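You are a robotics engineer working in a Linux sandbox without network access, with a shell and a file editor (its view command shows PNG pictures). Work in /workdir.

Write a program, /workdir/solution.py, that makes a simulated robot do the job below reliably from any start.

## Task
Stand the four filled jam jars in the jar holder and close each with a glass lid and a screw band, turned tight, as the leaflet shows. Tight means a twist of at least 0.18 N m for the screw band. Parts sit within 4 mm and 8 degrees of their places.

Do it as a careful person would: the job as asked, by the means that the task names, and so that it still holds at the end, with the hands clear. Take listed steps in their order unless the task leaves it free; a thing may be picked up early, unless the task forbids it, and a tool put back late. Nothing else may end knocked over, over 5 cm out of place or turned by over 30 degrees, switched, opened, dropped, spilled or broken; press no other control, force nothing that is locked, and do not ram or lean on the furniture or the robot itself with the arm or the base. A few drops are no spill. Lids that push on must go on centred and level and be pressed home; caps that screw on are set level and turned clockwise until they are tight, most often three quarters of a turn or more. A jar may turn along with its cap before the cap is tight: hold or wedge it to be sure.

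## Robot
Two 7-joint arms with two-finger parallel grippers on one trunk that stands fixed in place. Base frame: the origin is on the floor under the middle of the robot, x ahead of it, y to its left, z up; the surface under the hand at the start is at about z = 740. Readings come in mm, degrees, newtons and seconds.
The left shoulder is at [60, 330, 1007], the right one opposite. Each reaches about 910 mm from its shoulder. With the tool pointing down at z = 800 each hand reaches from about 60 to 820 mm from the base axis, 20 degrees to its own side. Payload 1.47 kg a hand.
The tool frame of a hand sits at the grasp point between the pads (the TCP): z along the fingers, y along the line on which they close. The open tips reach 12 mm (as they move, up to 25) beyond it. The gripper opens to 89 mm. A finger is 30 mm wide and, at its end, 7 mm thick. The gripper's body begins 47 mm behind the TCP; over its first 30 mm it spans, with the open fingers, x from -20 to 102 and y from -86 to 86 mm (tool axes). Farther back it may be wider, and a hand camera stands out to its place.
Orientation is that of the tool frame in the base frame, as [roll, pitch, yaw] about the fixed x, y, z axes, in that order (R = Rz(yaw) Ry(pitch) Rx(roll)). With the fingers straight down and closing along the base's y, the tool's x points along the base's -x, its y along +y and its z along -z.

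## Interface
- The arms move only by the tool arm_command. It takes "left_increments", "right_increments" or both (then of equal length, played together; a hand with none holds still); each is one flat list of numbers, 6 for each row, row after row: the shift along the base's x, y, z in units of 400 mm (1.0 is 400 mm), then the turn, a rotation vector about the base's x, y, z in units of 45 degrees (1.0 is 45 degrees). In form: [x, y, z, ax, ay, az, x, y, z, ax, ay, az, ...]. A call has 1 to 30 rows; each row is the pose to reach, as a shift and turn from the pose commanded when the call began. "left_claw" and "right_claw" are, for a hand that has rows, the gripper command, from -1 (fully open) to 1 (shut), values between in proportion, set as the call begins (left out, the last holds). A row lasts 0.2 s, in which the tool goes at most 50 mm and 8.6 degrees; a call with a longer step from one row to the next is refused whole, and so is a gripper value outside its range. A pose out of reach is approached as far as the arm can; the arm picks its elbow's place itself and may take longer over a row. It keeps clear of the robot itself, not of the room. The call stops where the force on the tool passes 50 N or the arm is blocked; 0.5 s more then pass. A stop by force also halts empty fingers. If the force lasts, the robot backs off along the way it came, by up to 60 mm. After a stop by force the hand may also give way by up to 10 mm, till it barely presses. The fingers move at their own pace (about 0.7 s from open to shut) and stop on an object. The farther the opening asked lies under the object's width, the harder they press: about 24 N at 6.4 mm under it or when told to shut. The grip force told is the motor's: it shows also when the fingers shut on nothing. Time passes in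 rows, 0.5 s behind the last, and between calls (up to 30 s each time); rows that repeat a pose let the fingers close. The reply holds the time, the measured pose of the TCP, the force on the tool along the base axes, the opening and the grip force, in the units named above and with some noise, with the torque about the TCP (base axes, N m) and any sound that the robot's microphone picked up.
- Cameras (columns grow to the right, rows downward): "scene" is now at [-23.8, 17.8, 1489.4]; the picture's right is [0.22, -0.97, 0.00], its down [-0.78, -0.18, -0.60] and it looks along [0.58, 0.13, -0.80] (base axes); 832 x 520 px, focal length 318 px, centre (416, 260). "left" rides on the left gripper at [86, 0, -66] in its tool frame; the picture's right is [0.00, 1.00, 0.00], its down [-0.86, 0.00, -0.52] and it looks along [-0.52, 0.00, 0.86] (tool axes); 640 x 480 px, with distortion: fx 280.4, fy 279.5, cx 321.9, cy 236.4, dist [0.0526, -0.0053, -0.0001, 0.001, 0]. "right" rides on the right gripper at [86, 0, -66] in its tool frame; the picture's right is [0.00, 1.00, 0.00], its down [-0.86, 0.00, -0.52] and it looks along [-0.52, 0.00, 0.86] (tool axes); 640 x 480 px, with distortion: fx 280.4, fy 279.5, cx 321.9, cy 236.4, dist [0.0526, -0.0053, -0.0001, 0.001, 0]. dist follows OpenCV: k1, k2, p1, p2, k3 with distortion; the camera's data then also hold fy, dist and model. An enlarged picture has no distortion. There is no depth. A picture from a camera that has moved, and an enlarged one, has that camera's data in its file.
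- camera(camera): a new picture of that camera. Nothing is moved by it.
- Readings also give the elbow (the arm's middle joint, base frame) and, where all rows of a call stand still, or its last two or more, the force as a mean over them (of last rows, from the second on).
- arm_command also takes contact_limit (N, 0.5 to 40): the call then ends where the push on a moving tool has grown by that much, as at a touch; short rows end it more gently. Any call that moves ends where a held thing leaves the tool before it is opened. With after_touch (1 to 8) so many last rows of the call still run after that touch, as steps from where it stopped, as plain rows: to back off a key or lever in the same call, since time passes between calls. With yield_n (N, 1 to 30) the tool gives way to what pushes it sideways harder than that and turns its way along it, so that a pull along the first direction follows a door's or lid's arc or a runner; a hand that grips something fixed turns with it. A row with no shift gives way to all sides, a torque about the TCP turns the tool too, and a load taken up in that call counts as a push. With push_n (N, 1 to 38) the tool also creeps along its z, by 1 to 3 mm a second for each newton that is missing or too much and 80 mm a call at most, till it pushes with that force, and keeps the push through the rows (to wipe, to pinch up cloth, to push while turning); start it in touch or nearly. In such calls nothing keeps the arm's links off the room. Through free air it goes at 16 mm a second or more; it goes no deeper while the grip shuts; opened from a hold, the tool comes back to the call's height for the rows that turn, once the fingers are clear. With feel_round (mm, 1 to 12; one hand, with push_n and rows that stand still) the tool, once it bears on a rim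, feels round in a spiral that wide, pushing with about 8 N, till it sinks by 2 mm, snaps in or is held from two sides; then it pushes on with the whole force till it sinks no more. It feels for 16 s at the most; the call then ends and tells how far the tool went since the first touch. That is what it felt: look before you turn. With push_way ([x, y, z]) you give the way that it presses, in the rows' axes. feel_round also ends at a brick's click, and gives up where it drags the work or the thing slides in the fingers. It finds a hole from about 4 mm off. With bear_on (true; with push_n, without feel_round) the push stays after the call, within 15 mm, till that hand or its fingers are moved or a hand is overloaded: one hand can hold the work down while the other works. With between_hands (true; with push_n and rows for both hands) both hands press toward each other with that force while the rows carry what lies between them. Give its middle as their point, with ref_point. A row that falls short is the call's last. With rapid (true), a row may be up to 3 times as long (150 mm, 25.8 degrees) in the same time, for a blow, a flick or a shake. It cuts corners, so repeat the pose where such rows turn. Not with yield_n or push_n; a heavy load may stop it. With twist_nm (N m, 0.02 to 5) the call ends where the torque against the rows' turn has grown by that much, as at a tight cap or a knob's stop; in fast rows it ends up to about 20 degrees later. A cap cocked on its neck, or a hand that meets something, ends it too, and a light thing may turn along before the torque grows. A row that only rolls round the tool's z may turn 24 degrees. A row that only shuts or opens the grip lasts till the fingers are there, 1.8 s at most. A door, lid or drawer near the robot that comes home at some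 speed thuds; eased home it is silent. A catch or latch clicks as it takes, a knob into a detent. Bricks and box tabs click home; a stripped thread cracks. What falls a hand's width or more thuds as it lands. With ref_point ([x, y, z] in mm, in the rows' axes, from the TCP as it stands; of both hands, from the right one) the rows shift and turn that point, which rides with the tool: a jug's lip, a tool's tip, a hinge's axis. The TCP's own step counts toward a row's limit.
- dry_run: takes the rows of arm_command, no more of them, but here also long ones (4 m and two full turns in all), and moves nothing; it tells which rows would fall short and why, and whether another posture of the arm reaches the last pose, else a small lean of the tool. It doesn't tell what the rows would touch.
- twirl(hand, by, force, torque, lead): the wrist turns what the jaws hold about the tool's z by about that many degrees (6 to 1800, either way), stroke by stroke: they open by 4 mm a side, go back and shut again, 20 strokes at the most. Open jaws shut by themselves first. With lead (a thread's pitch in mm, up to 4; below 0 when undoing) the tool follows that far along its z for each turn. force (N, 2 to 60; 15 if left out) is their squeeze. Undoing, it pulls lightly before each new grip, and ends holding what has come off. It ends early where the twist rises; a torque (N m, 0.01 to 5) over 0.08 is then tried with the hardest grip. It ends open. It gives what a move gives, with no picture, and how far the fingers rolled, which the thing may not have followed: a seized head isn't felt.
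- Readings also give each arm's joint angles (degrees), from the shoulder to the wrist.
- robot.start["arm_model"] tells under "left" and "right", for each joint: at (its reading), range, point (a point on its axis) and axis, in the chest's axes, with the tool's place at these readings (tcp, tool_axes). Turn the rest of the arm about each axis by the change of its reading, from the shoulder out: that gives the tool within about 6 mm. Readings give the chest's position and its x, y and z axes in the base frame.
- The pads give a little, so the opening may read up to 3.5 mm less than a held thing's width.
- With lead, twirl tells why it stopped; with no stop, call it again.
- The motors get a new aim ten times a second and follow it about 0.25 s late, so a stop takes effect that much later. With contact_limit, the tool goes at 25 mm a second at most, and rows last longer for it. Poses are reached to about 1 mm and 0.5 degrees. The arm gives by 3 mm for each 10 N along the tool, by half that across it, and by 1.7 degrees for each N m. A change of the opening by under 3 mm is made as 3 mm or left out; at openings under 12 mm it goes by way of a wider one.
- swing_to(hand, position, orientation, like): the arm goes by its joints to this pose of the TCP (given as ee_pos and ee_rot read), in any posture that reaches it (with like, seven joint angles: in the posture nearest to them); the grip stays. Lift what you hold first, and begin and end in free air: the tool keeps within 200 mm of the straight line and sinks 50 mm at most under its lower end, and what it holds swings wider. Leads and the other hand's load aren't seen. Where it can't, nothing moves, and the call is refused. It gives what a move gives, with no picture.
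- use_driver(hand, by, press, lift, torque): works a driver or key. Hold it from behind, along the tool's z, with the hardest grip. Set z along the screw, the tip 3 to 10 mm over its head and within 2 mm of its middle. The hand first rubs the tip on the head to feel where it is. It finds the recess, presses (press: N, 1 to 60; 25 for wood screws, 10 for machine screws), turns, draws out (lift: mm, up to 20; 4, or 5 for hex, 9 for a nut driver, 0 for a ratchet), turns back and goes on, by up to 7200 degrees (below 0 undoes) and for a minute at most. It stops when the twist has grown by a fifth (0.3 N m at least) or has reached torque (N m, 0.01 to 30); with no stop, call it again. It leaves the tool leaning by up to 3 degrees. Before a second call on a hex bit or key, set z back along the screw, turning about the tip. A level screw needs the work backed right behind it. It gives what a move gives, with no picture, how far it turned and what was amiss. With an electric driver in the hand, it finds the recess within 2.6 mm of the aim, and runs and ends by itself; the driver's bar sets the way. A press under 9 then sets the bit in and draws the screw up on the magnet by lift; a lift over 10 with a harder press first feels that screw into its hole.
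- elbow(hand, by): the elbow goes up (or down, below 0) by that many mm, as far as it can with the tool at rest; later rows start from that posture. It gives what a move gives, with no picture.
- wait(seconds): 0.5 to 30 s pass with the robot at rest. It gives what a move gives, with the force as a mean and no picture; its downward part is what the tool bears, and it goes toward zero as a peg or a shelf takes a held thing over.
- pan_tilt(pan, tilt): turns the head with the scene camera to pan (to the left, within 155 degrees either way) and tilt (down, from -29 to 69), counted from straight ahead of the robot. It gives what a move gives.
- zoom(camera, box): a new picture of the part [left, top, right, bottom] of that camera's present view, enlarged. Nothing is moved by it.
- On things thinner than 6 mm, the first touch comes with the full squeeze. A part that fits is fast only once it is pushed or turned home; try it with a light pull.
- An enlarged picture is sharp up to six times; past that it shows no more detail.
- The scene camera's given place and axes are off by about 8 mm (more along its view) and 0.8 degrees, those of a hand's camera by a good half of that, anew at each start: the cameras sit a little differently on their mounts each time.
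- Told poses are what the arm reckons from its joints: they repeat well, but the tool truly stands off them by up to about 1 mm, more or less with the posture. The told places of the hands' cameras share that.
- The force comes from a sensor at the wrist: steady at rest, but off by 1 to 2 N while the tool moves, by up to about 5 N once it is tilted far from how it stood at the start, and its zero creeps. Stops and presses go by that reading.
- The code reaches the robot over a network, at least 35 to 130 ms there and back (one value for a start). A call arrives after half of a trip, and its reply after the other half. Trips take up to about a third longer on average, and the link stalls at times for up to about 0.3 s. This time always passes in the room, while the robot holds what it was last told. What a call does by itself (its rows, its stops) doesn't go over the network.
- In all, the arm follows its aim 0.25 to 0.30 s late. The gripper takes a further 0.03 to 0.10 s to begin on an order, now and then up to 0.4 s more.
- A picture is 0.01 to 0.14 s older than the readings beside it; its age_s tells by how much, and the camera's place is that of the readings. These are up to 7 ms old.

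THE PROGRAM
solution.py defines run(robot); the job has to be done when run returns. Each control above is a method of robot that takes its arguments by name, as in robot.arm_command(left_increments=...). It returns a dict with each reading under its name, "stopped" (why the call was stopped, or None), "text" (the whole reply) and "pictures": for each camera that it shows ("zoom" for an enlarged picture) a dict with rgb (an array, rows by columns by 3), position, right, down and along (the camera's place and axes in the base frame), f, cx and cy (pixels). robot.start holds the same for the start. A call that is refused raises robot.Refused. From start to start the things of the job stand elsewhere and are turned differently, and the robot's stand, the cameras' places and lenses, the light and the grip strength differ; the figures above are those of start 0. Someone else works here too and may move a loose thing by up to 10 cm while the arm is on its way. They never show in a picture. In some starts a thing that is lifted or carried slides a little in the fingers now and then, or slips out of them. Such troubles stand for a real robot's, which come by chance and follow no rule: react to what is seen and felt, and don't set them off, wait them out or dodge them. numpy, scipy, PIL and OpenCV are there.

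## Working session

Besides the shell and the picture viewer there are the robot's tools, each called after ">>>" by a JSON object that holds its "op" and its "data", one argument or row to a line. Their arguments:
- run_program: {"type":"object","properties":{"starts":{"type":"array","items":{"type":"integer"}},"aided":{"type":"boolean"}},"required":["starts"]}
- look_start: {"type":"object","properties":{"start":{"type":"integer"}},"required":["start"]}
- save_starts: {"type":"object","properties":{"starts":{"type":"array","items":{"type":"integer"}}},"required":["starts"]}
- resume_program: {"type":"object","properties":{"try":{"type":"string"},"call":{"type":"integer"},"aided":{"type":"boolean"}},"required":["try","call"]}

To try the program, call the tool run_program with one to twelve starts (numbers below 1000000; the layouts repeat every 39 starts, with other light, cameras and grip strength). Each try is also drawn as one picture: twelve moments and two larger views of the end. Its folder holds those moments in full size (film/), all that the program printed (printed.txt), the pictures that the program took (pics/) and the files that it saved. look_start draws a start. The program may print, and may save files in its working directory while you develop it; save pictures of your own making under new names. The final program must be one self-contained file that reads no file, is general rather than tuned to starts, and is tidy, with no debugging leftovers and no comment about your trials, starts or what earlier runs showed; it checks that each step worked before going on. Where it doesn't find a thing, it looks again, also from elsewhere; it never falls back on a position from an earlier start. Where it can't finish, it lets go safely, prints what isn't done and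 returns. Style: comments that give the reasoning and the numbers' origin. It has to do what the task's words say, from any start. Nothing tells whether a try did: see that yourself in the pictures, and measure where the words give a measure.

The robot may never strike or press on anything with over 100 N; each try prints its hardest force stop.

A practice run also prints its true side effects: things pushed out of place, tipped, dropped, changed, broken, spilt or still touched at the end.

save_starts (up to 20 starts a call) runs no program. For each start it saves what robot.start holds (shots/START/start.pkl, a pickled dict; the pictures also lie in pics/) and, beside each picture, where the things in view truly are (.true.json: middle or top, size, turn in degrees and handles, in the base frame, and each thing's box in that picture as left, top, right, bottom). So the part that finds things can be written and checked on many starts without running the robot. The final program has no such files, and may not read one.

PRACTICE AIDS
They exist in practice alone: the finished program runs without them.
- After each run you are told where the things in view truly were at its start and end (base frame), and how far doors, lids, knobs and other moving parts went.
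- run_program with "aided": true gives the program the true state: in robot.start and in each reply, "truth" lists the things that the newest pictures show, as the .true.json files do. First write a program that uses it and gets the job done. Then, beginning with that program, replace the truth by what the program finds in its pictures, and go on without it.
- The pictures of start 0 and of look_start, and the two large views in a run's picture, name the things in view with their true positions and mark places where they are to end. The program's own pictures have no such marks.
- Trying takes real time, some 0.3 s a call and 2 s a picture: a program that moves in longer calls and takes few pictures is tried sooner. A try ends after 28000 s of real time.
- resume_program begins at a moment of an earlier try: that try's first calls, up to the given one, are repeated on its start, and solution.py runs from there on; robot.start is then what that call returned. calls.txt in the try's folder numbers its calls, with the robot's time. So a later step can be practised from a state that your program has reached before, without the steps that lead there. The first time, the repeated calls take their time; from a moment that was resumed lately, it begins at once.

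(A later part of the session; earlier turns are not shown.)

View /workdir/out/g.png

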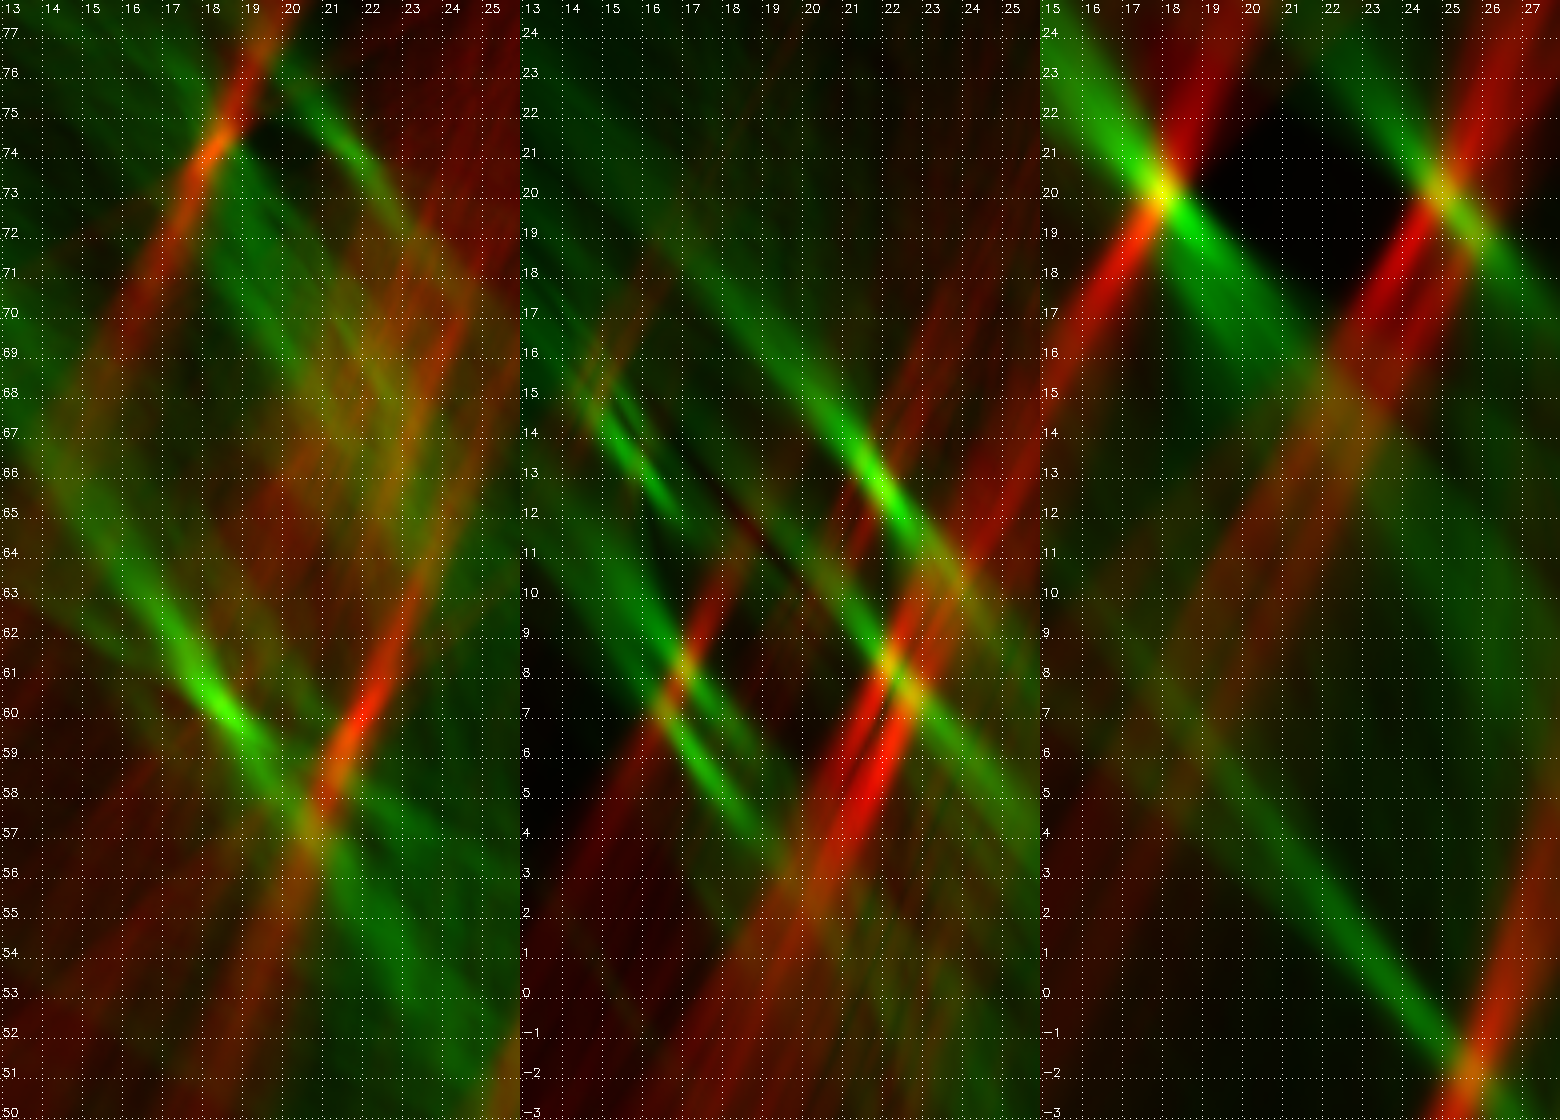

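```bash
cd /workdir && ls && cat build.sh && wc -l src/* dev/* && cat src/a_head.py src/b_vision.py
```

```text
__pycache__
build.sh
dev
out
pics
runs
shots
solution.py
src
start0
#!/bin/bash
cd /workdir
cat src/[a-e]_*.py > solution.py
[ "$1" = final ] || cat dev/debug.py >> solution.py
python -m py_compile solution.py && wc -l solution.py
   55 src/a_head.py
  329 src/b_vision.py
   71 src/c_table.py
  193 src/d_arm.py
  370 src/e_job.py
   53 dev/base0.py
   55 dev/debug.py
   13 dev/e1.py
   40 dev/e2.py
   48 dev/e3.py
   23 dev/e4.py
   28 dev/e5.py
   22 dev/e6.py
   67 dev/e7.py
   18 dev/e8.py
   53 dev/fitholder.py
   10 dev/grid.py
    8 dev/info.py
    9 dev/lay.py
   16 dev/lib.py
   18 dev/mont.py
   29 dev/ortho.py
    7 dev/pics.py
   15 dev/show.py
   10 dev/t.py
    8 dev/t1.py
   11 dev/t2.py
   19 dev/t3.py
   15 dev/t4.py
   30 dev/t5.py
   30 dev/t6.py
   23 dev/tv.py
 1696 total
"""Stand four jam jars in their holder, lay a glass lid on each and screw a band down on it.

The head camera maps the table. Each hand camera is then calibrated on the holder, and every
grasp and every placing is aimed by fitting the part's known edges to a close picture. A part
is measured again while it is held, because it may have slid. All lengths are mm, all angles
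degrees, all places in the base frame.
"""
import functools
import itertools
import math
from dataclasses import dataclass, replace

import cv2
import numpy as np
from scipy import ndimage
from scipy.optimize import least_squares, minimize
from scipy.spatial.transform import Rotation

TABLE = 740.0  # height of the work surface, as given for this robot
UP = np.array([0.0, 0.0, 1.0])

# The holder, measured in pictures: a board with four hexagonal sockets whose flats face its x.
BOARD_HALF, BOARD_TOP = 96.0, 14.0
SOCKET_PITCH, SOCKET_OUTER, SOCKET_INNER, SOCKET_WALL = 92.0, 33.0, 27.0, 18.0
SOCKET_OFFSETS = np.array([[x, y, 0] for x in (-0.5, 0.5) for y in (-0.5, 0.5)]) * SOCKET_PITCH


def wrap(angle, period=360.0):
    """The same angle within half a period of zero."""
    return (angle + period / 2) % period - period / 2


def turn(axis, angle):
    return Rotation.from_euler(axis, angle, degrees=True).as_matrix()


def direction(angle):
    """Level unit vectors at these bearings."""
    a = np.radians(angle)
    return np.stack([np.cos(a), np.sin(a), np.zeros_like(a)], axis=-1)


def unit(vectors):
    return vectors / np.maximum(np.linalg.norm(vectors, axis=-1, keepdims=True), 1e-9)


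def bearing_of(axes):
    return math.degrees(math.atan2(axes[1, 0], axes[0, 0]))


def apart(a, b):
    """Level distance of two places."""
    return math.hypot(a[0] - b[0], a[1] - b[1])


# ---------------------------------------------------------------------------------------------
# Pictures
# ---------------------------------------------------------------------------------------------

class View:
    """A picture and its camera. `mount` corrects the told camera: shift and turn in its own axes."""

    def __init__(self, picture, mount=np.zeros(6)):
        self.picture, self.mount = picture, mount
        axes = np.array([picture['right'], picture['down'], picture['along']], float)
        self.origin = np.array(picture['position'], float) + mount[:3] @ axes
        self.axes = Rotation.from_rotvec(mount[3:], degrees=True).as_matrix().T @ axes
        self.height, self.width = picture['rgb'].shape[:2]

    def project(self, points):
        """Pixel coordinates (array indices) of points; those behind the camera land far outside."""
        pic = self.picture
        local = (np.asarray(points) - self.origin) @ self.axes.T
        depth = np.maximum(local[..., 2], 1e-3)
        x, y = np.clip(local[..., 0] / depth, -2.5, 2.5), np.clip(local[..., 1] / depth, -2.5, 2.5)
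        if pic.get('dist') is not None:
            k1, k2, p1, p2, k3 = pic['dist']
            r2 = x * x + y * y
            radial = 1 + r2 * (k1 + r2 * (k2 + r2 * k3))
            x, y = (x * radial + 2 * p1 * x * y + p2 * (r2 + 2 * x * x),
                    y * radial + 2 * p2 * x * y + p1 * (r2 + 2 * y * y))
        return np.stack([pic['cx'] + pic['f'] * x, pic['cy'] + pic.get('fy', pic['f']) * y], -1) - 0.5

    def scale(self, points):
        """Pixels per mm at these points."""
        return self.picture['f'] / np.maximum((np.asarray(points) - self.origin) @ self.axes[2], 1.0)

    def inside(self, pixels, border=0):
        return ((pixels >= border) & (pixels <= np.array([self.width, self.height]) - 1 - border)).all(-1)

    def tones(self, blur=0.0):
        """Log colours: their differences don't depend on exposure. The offset quiets dark grain."""
        tones = np.log(self.picture['rgb'].astype(np.float32) + 12)
        return cv2.GaussianBlur(tones, (0, 0), blur) if blur else tones


class Grid:
    """A rectangle of the table in square cells, indexed [x, y]."""

    def __init__(self, low, high, step):
        self.low, self.step = np.array(low[:2], float), step
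        self.x, self.y = np.meshgrid(np.arange(low[0], high[0], step), np.arange(low[1], high[1], step),
                                     indexing='ij')

    def cell(self, points):
        index = np.rint((np.asarray(points)[..., :2] - self.low) / self.step).astype(int)
        return (np.clip(index[..., 0], 0, self.x.shape[0] - 1), np.clip(index[..., 1], 0, self.x.shape[1] - 1))

    def square(self, side):
        return np.ones((int(side / self.step) | 1,) * 2, np.uint8)


WORKSPACE = Grid((200, -560), (1000, 620), 2.5)


def from_above(views, grid, z):
    """The views laid onto the level plane at height z, as colours relative to the bare table.

    Returns redness (log R/G), yellowness (log G/B) and brightness; NaN where no view reaches.
    The table fills most of every view, so the median is its colour whatever the light.
    """
    points = np.stack([grid.x, grid.y, np.full_like(grid.x, z)], -1)
    total, count = np.zeros(points.shape, np.float32), np.zeros(grid.x.shape, np.float32)
    for view in views:
        pixels = view.project(points).astype(np.float32)
        seen = view.inside(pixels, 1)
        if seen.any():
            blur = 0.3 * grid.step * np.median(view.scale(points[seen]))
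            total[seen] += cv2.remap(view.tones(blur), pixels, None, cv2.INTER_LINEAR)[seen]
            count += seen
    tones = total / np.where(count > 0, count, np.nan)[..., None]
    planes = np.stack([tones[..., 0] - tones[..., 1], tones[..., 1] - tones[..., 2], tones.mean(-1)])
    if not count.any():
        return planes
    return planes - np.nanmedian(planes, axis=(1, 2))[:, None, None]


def around(plane, grid, radius):
    """For every cell, the plane's values at 16 points on a circle about it."""
    shifts = direction(np.arange(16) * 22.5) * radius / grid.step
    return np.stack([cv2.warpAffine(plane, np.float32([[1, 0, -s[1]], [0, 1, -s[0]]]), plane.shape[::-1],
                                    borderValue=np.nan) for s in shifts])


def most(stack):
    """The value that two thirds of the circle reach: glints and neighbours may spoil the rest."""
    return np.partition(np.nan_to_num(stack, nan=-1.0), 5, axis=0)[5]


def likeness(kind, views, grid):
    """How much each cell looks like the middle of a part of this kind; about 1 at a plain one."""
    if kind is JAR:  # red in every slice up to the jam's surface, and bare table round about
        slices = []
        for z in (10, 28, 46, 61):
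            red, yellow, _ = from_above(views, grid, TABLE + z)
            jam = np.clip((red - np.maximum(yellow - 0.3, 0)) / 0.45, 0, 1)
            slices.append(np.nan_to_num(around(jam, grid, 14)).mean(0))
        crowded = -most(-around(np.abs(red) + np.abs(yellow), grid, 50))
        # From steeply above the sides mirror the table, so the jam itself counts most.
        return np.average(slices, 0, (1, 1, 2, 3)) * (crowded < 0.6)
    if kind is LID:  # an orange ring round a pale middle
        red, yellow, bright = from_above(views, grid, TABLE + 8)
        ring = around(red - np.maximum(yellow - 0.55, 0), grid, 19.7)
        contrast = most(ring - np.maximum(around(red, grid, 11), around(red, grid, 31)))
        return contrast / 0.3 * (most(around(bright, grid, 7)) > -0.55)
    # A band: a golden ring round a hole, with a plain table beyond its wall.
    red, yellow, bright = from_above(views, grid, TABLE + 20)
    gold = yellow - 3 * np.maximum(-red, 0) - np.maximum(red - 0.7, 0)
    outside = most(around(gold, grid, 21.5) - np.fmax(around(gold, grid, 34), 0))
    hole = most(around(bright, grid, 21.5) - around(bright, grid, 9))
    return np.minimum(outside / 0.6, hole / 0.3)


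def spot(kind, views, grid):
    """Places that look like a part of this kind, with their likeness, the best first."""
    score = cv2.blur(likeness(kind, views, grid).astype(np.float32), (3, 3) if kind is JAR else (1, 1))
    peaks = np.argwhere((score > 0.55) & (score == cv2.dilate(score, grid.square(50))))
    found = []
    for i, j in sorted(peaks.tolist(), key=lambda p: -score[p[0], p[1]]):
        place = np.array([grid.x[i, j], grid.y[i, j], TABLE])
        if all(apart(place, other) > 40 for other, _ in found):
            found.append((place, float(score[i, j])))
    return found


def spot_holder(views, grid):
    """Middle and yaw of the four teal sockets, or None."""
    red, yellow, _ = from_above(views, grid, TABLE + BOARD_TOP + SOCKET_WALL / 2)
    teal = np.nan_to_num(np.clip(-red / 0.4, 0, 1) * (yellow < 0.9)).astype(np.float32)
    patch = Grid((-110, -110), (110 + grid.step, 110 + grid.step), grid.step)
    cells = np.stack([patch.x, patch.y, np.zeros_like(patch.x)], -1)
    best = (0.45, None)  # the least correlation that counts
    for yaw in range(-90, 90, 3):  # the pattern repeats after half a turn
        local = (cells @ turn('z', yaw))[:, :, None] - SOCKET_OFFSETS
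        apothem = (local @ direction(np.arange(6) * 60.0).T).max(-1).min(-1)
        walls = np.exp(-((apothem - (SOCKET_INNER + SOCKET_OUTER) / 2) / 6) ** 2).astype(np.float32)
        match = cv2.matchTemplate(teal + 0.02 * (np.indices(teal.shape).sum(0) % 2).astype(np.float32),
                                  walls, cv2.TM_CCOEFF_NORMED)
        i, j = np.unravel_index(match.argmax(), match.shape)
        if match[i, j] > best[0]:
            best = (match[i, j], (np.array([grid.x[i, j] + 110, grid.y[i, j] + 110, TABLE]), float(yaw)))
    return best[1]


# ---------------------------------------------------------------------------------------------
# Fitting known edges to pictures
# ---------------------------------------------------------------------------------------------

RUN = 6  # edge points come in runs of this many, each along about 12 mm of one edge


@dataclass
class Edges:
    """Points on a thing's edges, in its own frame (origin under its middle, z up).

    A point can be seen where one of its two `faces` (normals) looks toward the camera.
    """
    points: np.ndarray
    tangents: np.ndarray
    faces: np.ndarray

    def __add__(self, other):
        return Edges(np.vstack([self.points, other.points]), np.vstack([self.tangents, other.tangents]),
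                     np.vstack([self.faces, other.faces]))

    def above(self, z):
        keep = np.repeat(self.points[:, 2].reshape(-1, RUN).mean(1) > z, RUN)
        return Edges(self.points[keep], self.tangents[keep], self.faces[keep])

    def placed(self, origin, axes):
        return Edges(self.points @ axes.T + origin, self.tangents @ axes.T, self.faces @ axes.T)


def rim(points, bearings, z, side):
    """A level edge; side says where it shows: 'near' to or 'far' from the camera, or 'all' round."""
    out = direction(bearings)
    normal = {'near': out, 'far': -out, 'all': 0 * out + UP}[side]
    return Edges(points + z * UP, direction(bearings + 90), np.stack([normal, normal], 1))


def circle(radius, z, side):
    bearings = (np.arange(12 * RUN) + 0.5) * 30 / RUN
    return rim(radius * direction(bearings), bearings, z, side)


def hexagon(apothem, z, side):
    """With a corner toward x. The corners themselves are left out."""
    bearings = np.repeat(30 + np.arange(6) * 60.0, 2 * RUN)
    offsets = np.tile(np.linspace(-0.48, 0.48, 2 * RUN), 6)[:, None]
    return rim(apothem * (direction(bearings) + offsets * direction(bearings + 90)), bearings, z, side)


def upright_edges(radius, low, high):
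    """The six standing edges of a hexagonal body with a corner toward x."""
    bearings = np.repeat(np.arange(6) * 60.0, 2 * RUN)
    points = radius * direction(bearings) + np.tile(np.linspace(low, high, 2 * RUN), 6)[:, None] * UP
    return Edges(points, 0 * points + UP, np.stack([direction(bearings - 30), direction(bearings + 30)], 1))


class Contrast:
    """Scores from 0 to 1 how well a picture, blurred by `blur` mm near a point, bears out a thing's edges.

    The step in colour across the edge is averaged over each run, where grain and clutter cancel
    out. A run counts half at a step of `half`, and never over 1, so glints can't outvote the rest.
    """

    def __init__(self, view, edges, near, blur, half):
        self.view, self.edges, self.half = view, edges, half
        sigma = max(blur * float(view.scale(near)), 0.8)
        self.blur = sigma / float(view.scale(near))
        tones = view.tones(sigma) * sigma * math.sqrt(2 * math.pi)  # slopes then read as the height of the step
        self.slopes = np.gradient(tones, axis=1), np.gradient(tones, axis=0)

    def __call__(self, origins, axes):
        """For a stack of poses."""
        edges, back = self.edges, np.swapaxes(axes, 1, 2)
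        sight = unit((self.view.origin - origins)[:, None] @ axes - edges.points[RUN // 2::RUN])
        facing = (edges.faces[RUN // 2::RUN] * sight[:, :, None]).sum(-1).max(-1)
        weights = np.clip(facing / 0.1, 0, 1)
        runs = weights.any(0)
        points, tangents = edges.points[np.repeat(runs, RUN)], edges.tangents[np.repeat(runs, RUN)]
        pixels = self.view.project(points @ back + origins[:, None])
        along = unit(self.view.project((points + 0.2 * tangents) @ back + origins[:, None]) - pixels)
        right, down = (cv2.remap(slope, pixels.astype(np.float32), None, cv2.INTER_LINEAR) for slope in self.slopes)
        across = right * along[..., 1:] - down * along[..., :1]
        steps = np.linalg.norm(across.reshape(len(origins), -1, RUN, 3).mean(2), axis=-1)
        return (weights[:, runs] * steps / (steps + self.half)).sum(1) / weights.sum(1)


def climb(score, start, spread, stride):
    """The top of the hill of score(stack of numbers) that `start` stands on.

    Each number is held lightly to within `spread` of where it began; `stride` is the hill's width.
    """
    free = np.flatnonzero(spread)
    strides = np.eye(len(start))[free] * stride
    probes = 0.2 * np.vstack([np.zeros(len(free)), np.eye(len(free)), -np.eye(len(free))])

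    def loss(steps):
        shifts = (steps + probes) @ strides
        values = 0.005 * ((shifts[:, free] / spread[free]) ** 2).sum(1) - score(start + shifts)
        return values[0], (values[1:1 + len(free)] - values[1 + len(free):]) / 0.4

    return start + minimize(loss, np.zeros(len(free)), jac=True, method='L-BFGS-B',
                            options={'maxfun': 30, 'ftol': 1e-5}).x @ strides


def locate(view, edges, origin, axes, search, spread):
    """Finds a thing near a given pose. Returns its origin, its axes and its score.

    The six numbers are shifts along and turns about the thing's own axes. A raster of half-width
    `search` is tried first; the best few are then refined, each number by about `spread`.
    """
    def poses(numbers):
        return origin + numbers[..., :3] @ axes.T, axes @ turn('xyz', numbers[..., 3:])

    coarse, fine, judge = (Contrast(view, edges, origin, blur, half) for blur, half in ((0.7, 0.12), (0.35, 0.3), (0.35, 0.1)))
    lever = np.array([1, 1, 1, *[57.3 / np.linalg.norm(edges.points, axis=1).mean()] * 3])  # degrees to a mm
    steps = 2.2 * coarse.blur * lever
    counts = np.ceil(np.array(search) / steps)
    trials = steps * np.array(list(itertools.product(*(np.arange(-n, n + 1) for n in counts))))
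    scores = np.concatenate([coarse(*poses(batch)) for batch in np.array_split(trials, len(trials) // 500 + 1)])
    rivals = []
    for _ in range(4):  # neighbouring edges of one part can mimic each other
        numbers = trials[scores.argmax()]
        scores[(np.abs(trials - numbers) <= 1.1 * steps).all(1)] = -1
        for contrast in (coarse, fine):
            numbers = climb(lambda stack: contrast(*poses(stack)), numbers, np.array(spread), contrast.blur * lever)
        rivals.append(numbers)
    scores = judge(*poses(np.array(rivals)))
    return *poses(rivals[scores.argmax()]), float(scores.max())


@dataclass(frozen=True, eq=False)
class Kind:
    """What is known of one kind of part, from side views of it."""
    name: str
    width: float  # between the pads
    radius: float
    height: float
    edges: Edges
    six_sided: bool = False
    seat: float = 0.0  # of its foot above the foot of the part that it goes on
    hold: float = 0.0  # height of the point that belongs between the pads
    tips: float = 0.0  # height down to which the fingertips go


# A socket's wall: its outline against the board, and its floor's far edge.
SOCKET = Kind('socket', 2 * SOCKET_OUTER, 38.0, SOCKET_WALL,
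              hexagon(SOCKET_OUTER, 0, 'near') + hexagon(SOCKET_OUTER, SOCKET_WALL, 'far') + hexagon(SOCKET_INNER, 0, 'far'),
              six_sided=True)
# The jar is a hexagonal body up to 52 with a round glass neck. The tips stay above the socket's wall.
JAR = Kind('jar', 52.0, 30.0, 74.0,
           circle(20.8, 74, 'far') + circle(17.8, 74, 'all') + hexagon(26, 52, 'near') + hexagon(26, 2.5, 'near')
           + upright_edges(30, 6, 49), six_sided=True, seat=0.0, hold=42.0, tips=26.0)
# The lid is a glass plug 6 high, a rubber ring on it and a glass disc on top. The tips stay above the jar's thread.
LID = Kind('lid', 44.0, 22.0, 15.5,
           circle(22, 6, 'near') + circle(22, 8.2, 'all') + circle(17.5, 7, 'all') + circle(22, 13.3, 'far'),
           seat=68.0, hold=10.5, tips=3.5)
# The band is a thin tube with a flange round the hole in its top. Before it is turned it rests on the thread.
BAND = Kind('band', 51.5, 26.0, 20.5, circle(18, 20, 'all') + circle(25.3, 19.7, 'all') + circle(25.7, 0, 'near'),
            seat=-1.0, hold=13.0, tips=4.0)
KINDS = (JAR, LID, BAND)

HOLDER_EDGES = functools.reduce(Edges.__add__, (SOCKET.edges.placed(offset + BOARD_TOP * UP, turn('z', 30))
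                                                for offset in SOCKET_OFFSETS))


def sight_holder(view, centre, yaw):
    """Where points of the holder are in this view; None if it isn't within a few mm of the given pose."""
    origin, axes, score = locate(view, HOLDER_EDGES, centre, turn('z', yaw), (7, 7, 0, 0, 0, 2), (8, 8, 12, 2, 2, 2))
    return view.project(HOLDER_EDGES.points[::2 * RUN] @ axes.T + origin) if score > 0.6 else None


def fit_mount(views, sightings, centre, yaw, spread):
    """The holder's x, y and yaw and the camera's mount that explain the sightings; each may be off by `spread`."""
    def residuals(change):
        points = HOLDER_EDGES.points[::2 * RUN] @ turn('z', yaw + change[2]).T + centre + [*change[:2], 0]
        misses = [(View(view.picture, change[3:]).project(points) - pixels) / view.scale(points)[:, None]
                  for view, pixels in zip(views, sightings)]
        return np.r_[np.ravel(misses), change / spread]

    change = least_squares(residuals, np.zeros(9), x_scale=spread).x
    return centre + [*change[:2], 0], yaw + change[2], change[3:]
```

```bash
cd /workdir && cat src/c_table.py src/d_arm.py
```

```text
# ---------------------------------------------------------------------------------------------
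# What is on the table
# ---------------------------------------------------------------------------------------------

@dataclass(eq=False)
class Part:
    kind: Kind
    place: np.ndarray  # under its middle
    yaw: float = 0.0


class Table:
    """The fixtures, the holder and the loose parts: everything a hand has to keep clear of."""

    def __init__(self, views, centre, yaw):
        self.centre, self.yaw = centre, yaw
        # Each stack begins with its socket and grows by a jar, a lid and a band.
        self.stacks = [[Part(SOCKET, centre + turn('z', yaw) @ offset + BOARD_TOP * UP, yaw + 30)]
                       for offset in SOCKET_OFFSETS]
        self.loose = []
        self.grid = grid = Grid((200, -750), (1200, 800), 5.0)
        red, yellow, _ = from_above(views, grid, TABLE)
        # The table's own colour varies by under 0.06, the palest fixture differs by 0.2.
        bare = cv2.blur(np.nan_to_num(np.abs(red) + np.abs(yellow), nan=1.0), (3, 3)) < 0.12
        bare |= self.off_board(np.stack([grid.x, grid.y, 0 * grid.x], -1)) < 20
        patches, _ = ndimage.label(bare)
        foreign = (patches != np.bincount(patches[bare]).argmax()).astype(np.uint8)
        # No part of the job covers a square of 90 mm, so what does is a fixture, or unseen.
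        fixed = cv2.morphologyEx(foreign, cv2.MORPH_OPEN, grid.square(90), borderValue=0)
        fixed[-10:] = 1
        # One that hides the table up to the far end stands upright: a wall, or a leaflet, which
        # leans back at a slope of 1.7. The others are boards with things under 30 mm high on them.
        upright = np.cumprod(fixed[::-1], axis=0)[::-1]
        height = np.maximum(30.0 * fixed, 1.7 * grid.step * np.cumsum(upright, axis=0))
        levels = (np.arange(70) + 0.5) * grid.step
        self.room = ndimage.distance_transform_edt(levels > height[..., None], sampling=grid.step) - grid.step / 2

    def off_board(self, points):
        """Level distance from the holder's board."""
        local = np.abs((points - self.centre) @ turn('z', self.yaw))[..., :2]
        return np.linalg.norm(np.maximum(local - BOARD_HALF, 0), axis=-1)

    def off_fixtures(self, points):
        level = np.clip((points[..., 2] - TABLE) // self.grid.step, 0, self.room.shape[2] - 1).astype(int)
        return self.room[(*self.grid.cell(points), level)]

    def clearance(self, points, spared=()):
        """The least distance from these points to anything but the table top and the spared parts."""
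        z = points[..., 2]
        least = min(self.off_fixtures(points).min(),
                    np.hypot(self.off_board(points), np.maximum(z - TABLE - BOARD_TOP, 0)).min())
        for part in itertools.chain(self.loose, *self.stacks):
            if part not in spared:
                beside = np.hypot(points[..., 0] - part.place[0], points[..., 1] - part.place[1]) - part.kind.radius
                above = z - part.place[2] - part.kind.height
                least = min(least, np.hypot(np.maximum(beside, 0), np.maximum(above, 0)).min())
        return least

    def has_room_for(self, place):
        """Whether a part that isn't on the map yet could stand here."""
        return (self.off_board(place) > 10 and self.off_fixtures(place) > 10
                and all(apart(place, part.place) > 35 for part in self.loose))

    def lying(self, kind):
        return [part for part in self.loose if part.kind is kind]

    def waiting_for(self, kind):
        """The stacks whose next part is of this kind."""
        return [stack for stack in self.stacks if len(stack) == 1 + KINDS.index(kind)]


# ---------------------------------------------------------------------------------------------
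# The arms
# ---------------------------------------------------------------------------------------------

class Trouble(Exception):
    """A step didn't work out."""


@dataclass(frozen=True)
class Pose:
    """Of the TCP. The tool's x, the camera's side, has bearing `yaw`; the fingers lean that way by `tilt`."""
    place: np.ndarray
    yaw: float
    tilt: float = 0.0

    @property
    def axes(self):
        return turn('xyz', [180, -self.tilt, self.yaw])

    def shifted(self, by):
        return replace(self, place=self.place + by)

    def at_height(self, z):
        return self.shifted((z - self.place[2]) * UP)


@dataclass(frozen=True)
class Load:
    """A part in the hand: its foot in tool axes, and the tilt of the tool at which it stands upright."""
    kind: Kind
    offset: np.ndarray
    tilt: float

    def pose_over(self, place, yaw):
        """The tool's pose when the part stands at this place."""
        pose = Pose(place, yaw, self.tilt)
        return pose.shifted(-pose.axes @ self.offset)


def ideal_load(kind, tilt):
    """How to hold a part: the pads' lower corner at kind.tips, and kind.hold well inside that corner."""
    rise, lean = kind.hold - kind.tips, math.radians(tilt)
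    from_side = min(15.0, rise / 2 / max(math.sin(lean), 1e-6))  # the pads are 30 wide
    from_end = (rise - from_side * math.sin(lean)) / math.cos(lean)
    held_at = np.array([from_side - 15, 0, finger_reach(kind.width) - from_end])
    return Load(kind, held_at - Pose(0 * UP, 0, tilt).axes.T @ (kind.hold * UP), tilt)


def finger_reach(gap):
    """How far the tips stand beyond the TCP; they swing on an arc, measured from the side."""
    return float(np.interp(gap, [20, 44, 52, 62, 75, 89], [25.1, 23.6, 22.5, 20.6, 17.1, 12.1]))


@functools.lru_cache(maxsize=None)
def hand_outline(gap):
    """Points on the gripper at this opening, in tool axes, from side views of it."""
    tip, pad, knuckle = finger_reach(gap), gap / 2, 50 + 0.42 * gap
    boxes = [((-15, 15), (pad, pad + 7), (tip - 10, tip)),  # fingertip
             ((-15, 15), (pad, pad + 13), (tip - 50, tip - 10)),  # finger
             ((-8, 8), (pad, (pad + 13 + knuckle) / 2), (-50, tip - 50)),  # its link
             ((-8, 8), (pad, knuckle), (-80, -45)),  # its knuckle
             ((-30, 35), (0, 52), (-160, -47)),  # body
             ((-52, 45), (0, 45), (-250, -80)),  # connector and wrist
             ((35, 112), (0, 20), (-100, -52))]  # camera
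    half = []
    for box in boxes:
        lines = [np.linspace(low, high, math.ceil((high - low) / 12) + 1) for low, high in box]
        points = np.array(list(itertools.product(*lines)))
        half.append(points[((points == np.min(box, 1)) | (points == np.max(box, 1))).any(1)])
    half = np.vstack(half)
    return np.vstack([half, half * [1, -1, 1]])


class Camera:
    def __init__(self, robot, name):
        self.robot, self.name = robot, name
        self.mount = np.zeros(6)

    def view(self):
        return View(self.robot.camera(camera=self.name)['pictures'][self.name], self.mount)

    def close_up(self, wide, middle, radius):
        """An enlarged view of what lies within `radius` of a point; `wide` is the present view."""
        half = float(wide.scale(middle)) * radius * np.array([wide.width / wide.height, 1])
        size = np.array([wide.width, wide.height])
        half = np.minimum(half, size / 2)
        centre = np.clip(wide.project(middle), half, size - half)
        box = np.r_[centre - half, centre + half].tolist()
        return View(self.robot.zoom(camera=self.name, box=box)['pictures']['zoom'], self.mount)


class Arm:
    def __init__(self, robot, name, side):
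        self.robot, self.name, self.side = robot, name, side
        self.shoulder = np.array([60.0, 330.0 * side, 1007.0])
        self.camera = Camera(robot, name)
        self.readings = dict(robot.start)
        self.parked = False
        self.load = None

    def call(self, control, **arguments):
        """Works a control that moves this arm, and returns why it stopped early, if it did."""
        self.readings = getattr(self.robot, control)(**arguments)
        self.parked = False
        return self.readings['stopped']

    @property
    def place(self):
        return np.array(self.readings[self.name + '_ee_pos'])

    @property
    def axes(self):
        return turn('xyz', self.readings[self.name + '_ee_rot'])

    @property
    def pose(self):
        _, pitch, yaw = self.readings[self.name + '_ee_rot']
        return Pose(self.place, yaw, -pitch)

    @property
    def gap(self):
        return self.readings[self.name + '_finger_gap']

    def heading(self, place):
        return math.degrees(math.atan2(place[1] - self.shoulder[1], place[0] - self.shoulder[0]))

    def roll(self, pose):
        """The yaw counted from the arm's heading. The last joint follows it, and ends at 175."""
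        return wrap(pose.yaw - self.heading(pose.place))

    def stretch(self, pose):
        """Shoulder to wrist. By the arm model the wrist lies 247 behind the TCP and 76 off the tool's axis."""
        along = pose.axes[:, 2]
        toward = self.shoulder - (pose.place - 247 * along)
        return float(np.linalg.norm(toward - 76 * unit(toward - (toward @ along) * along)))

    def reaches(self, pose):
        # Straight, the arm spans 649; nearer than 210 to the shoulder it folds against the trunk.
        return self.stretch(pose) < 644 and apart(pose.place, self.shoulder) > 210 and abs(self.roll(pose)) < 150

    def line(self, start, goal, step):
        """Poses on the way, at most `step` mm and 7.5 degrees apart, that never turn the last joint past its end."""
        roll = self.roll(start)
        change = self.roll(goal) - roll
        count = max(math.ceil(np.linalg.norm(goal.place - start.place) / step), 1)
        while True:
            poses = [start]
            for part in np.arange(1, count + 1) / count:
                place = start.place + part * (goal.place - start.place)
                poses.append(Pose(place, self.heading(place) + roll + part * change,
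                                  start.tilt + part * (goal.tilt - start.tilt)))
            if all(math.hypot(wrap(b.yaw - a.yaw), b.tilt - a.tilt) < 7.5 for a, b in zip(poses, poses[1:])):
                return poses[1:]
            count += 1

    def follow(self, poses, **options):
        """Runs through the poses, 30 to a call. Returns why it stopped early, if it did."""
        for first in range(0, len(poses), 30):
            rows = [np.r_[(pose.place - self.place) / 400,
                          Rotation.from_matrix(pose.axes @ self.axes.T).as_rotvec(degrees=True) / 45]
                    for pose in poses[first:first + 30]]
            stopped = self.call('arm_command', **{self.name + '_increments': np.ravel(rows).tolist()}, **options)
            if stopped:
                return stopped
        return None

    def move(self, goal, step=35.0):
        """A straight move through free air."""
        for _ in range(2):  # an arm that was pressing on something springs back and needs a second go
            stopped = self.follow(self.line(self.pose, goal, step))
            if stopped:
                raise Trouble(f'the {self.name} arm was {stopped}')
            if np.linalg.norm(self.place - goal.place) < 4:
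                return
        raise Trouble(f'the {self.name} arm fell short')

    def feel(self, goal, force, step=2.5):
        """A slow move that ends at a touch. The stop lags, so short rows keep the touch light."""
        return self.follow(self.line(self.pose, goal, step), contact_limit=force)

    def grip(self, gap):
        """Drives the fingers to this opening; 0 squeezes whatever is between them."""
        self.call('arm_command', **{self.name + '_increments': [0.0] * 12,
                                    self.name + '_claw': float(np.clip(1 - 2 * gap / 89, -1, 1))})

    def park(self):
        """High, near and to its own side, out of the head camera's way, with the last joint far from its ends."""
        if not self.parked:
            self.call('swing_to', hand=self.name, position=[300, 400 * self.side, 1120],
                      orientation=[180, 0, -60 * self.side], like=[-16, -40, 0, 125, 0, 95, -76])
            self.parked = True
```

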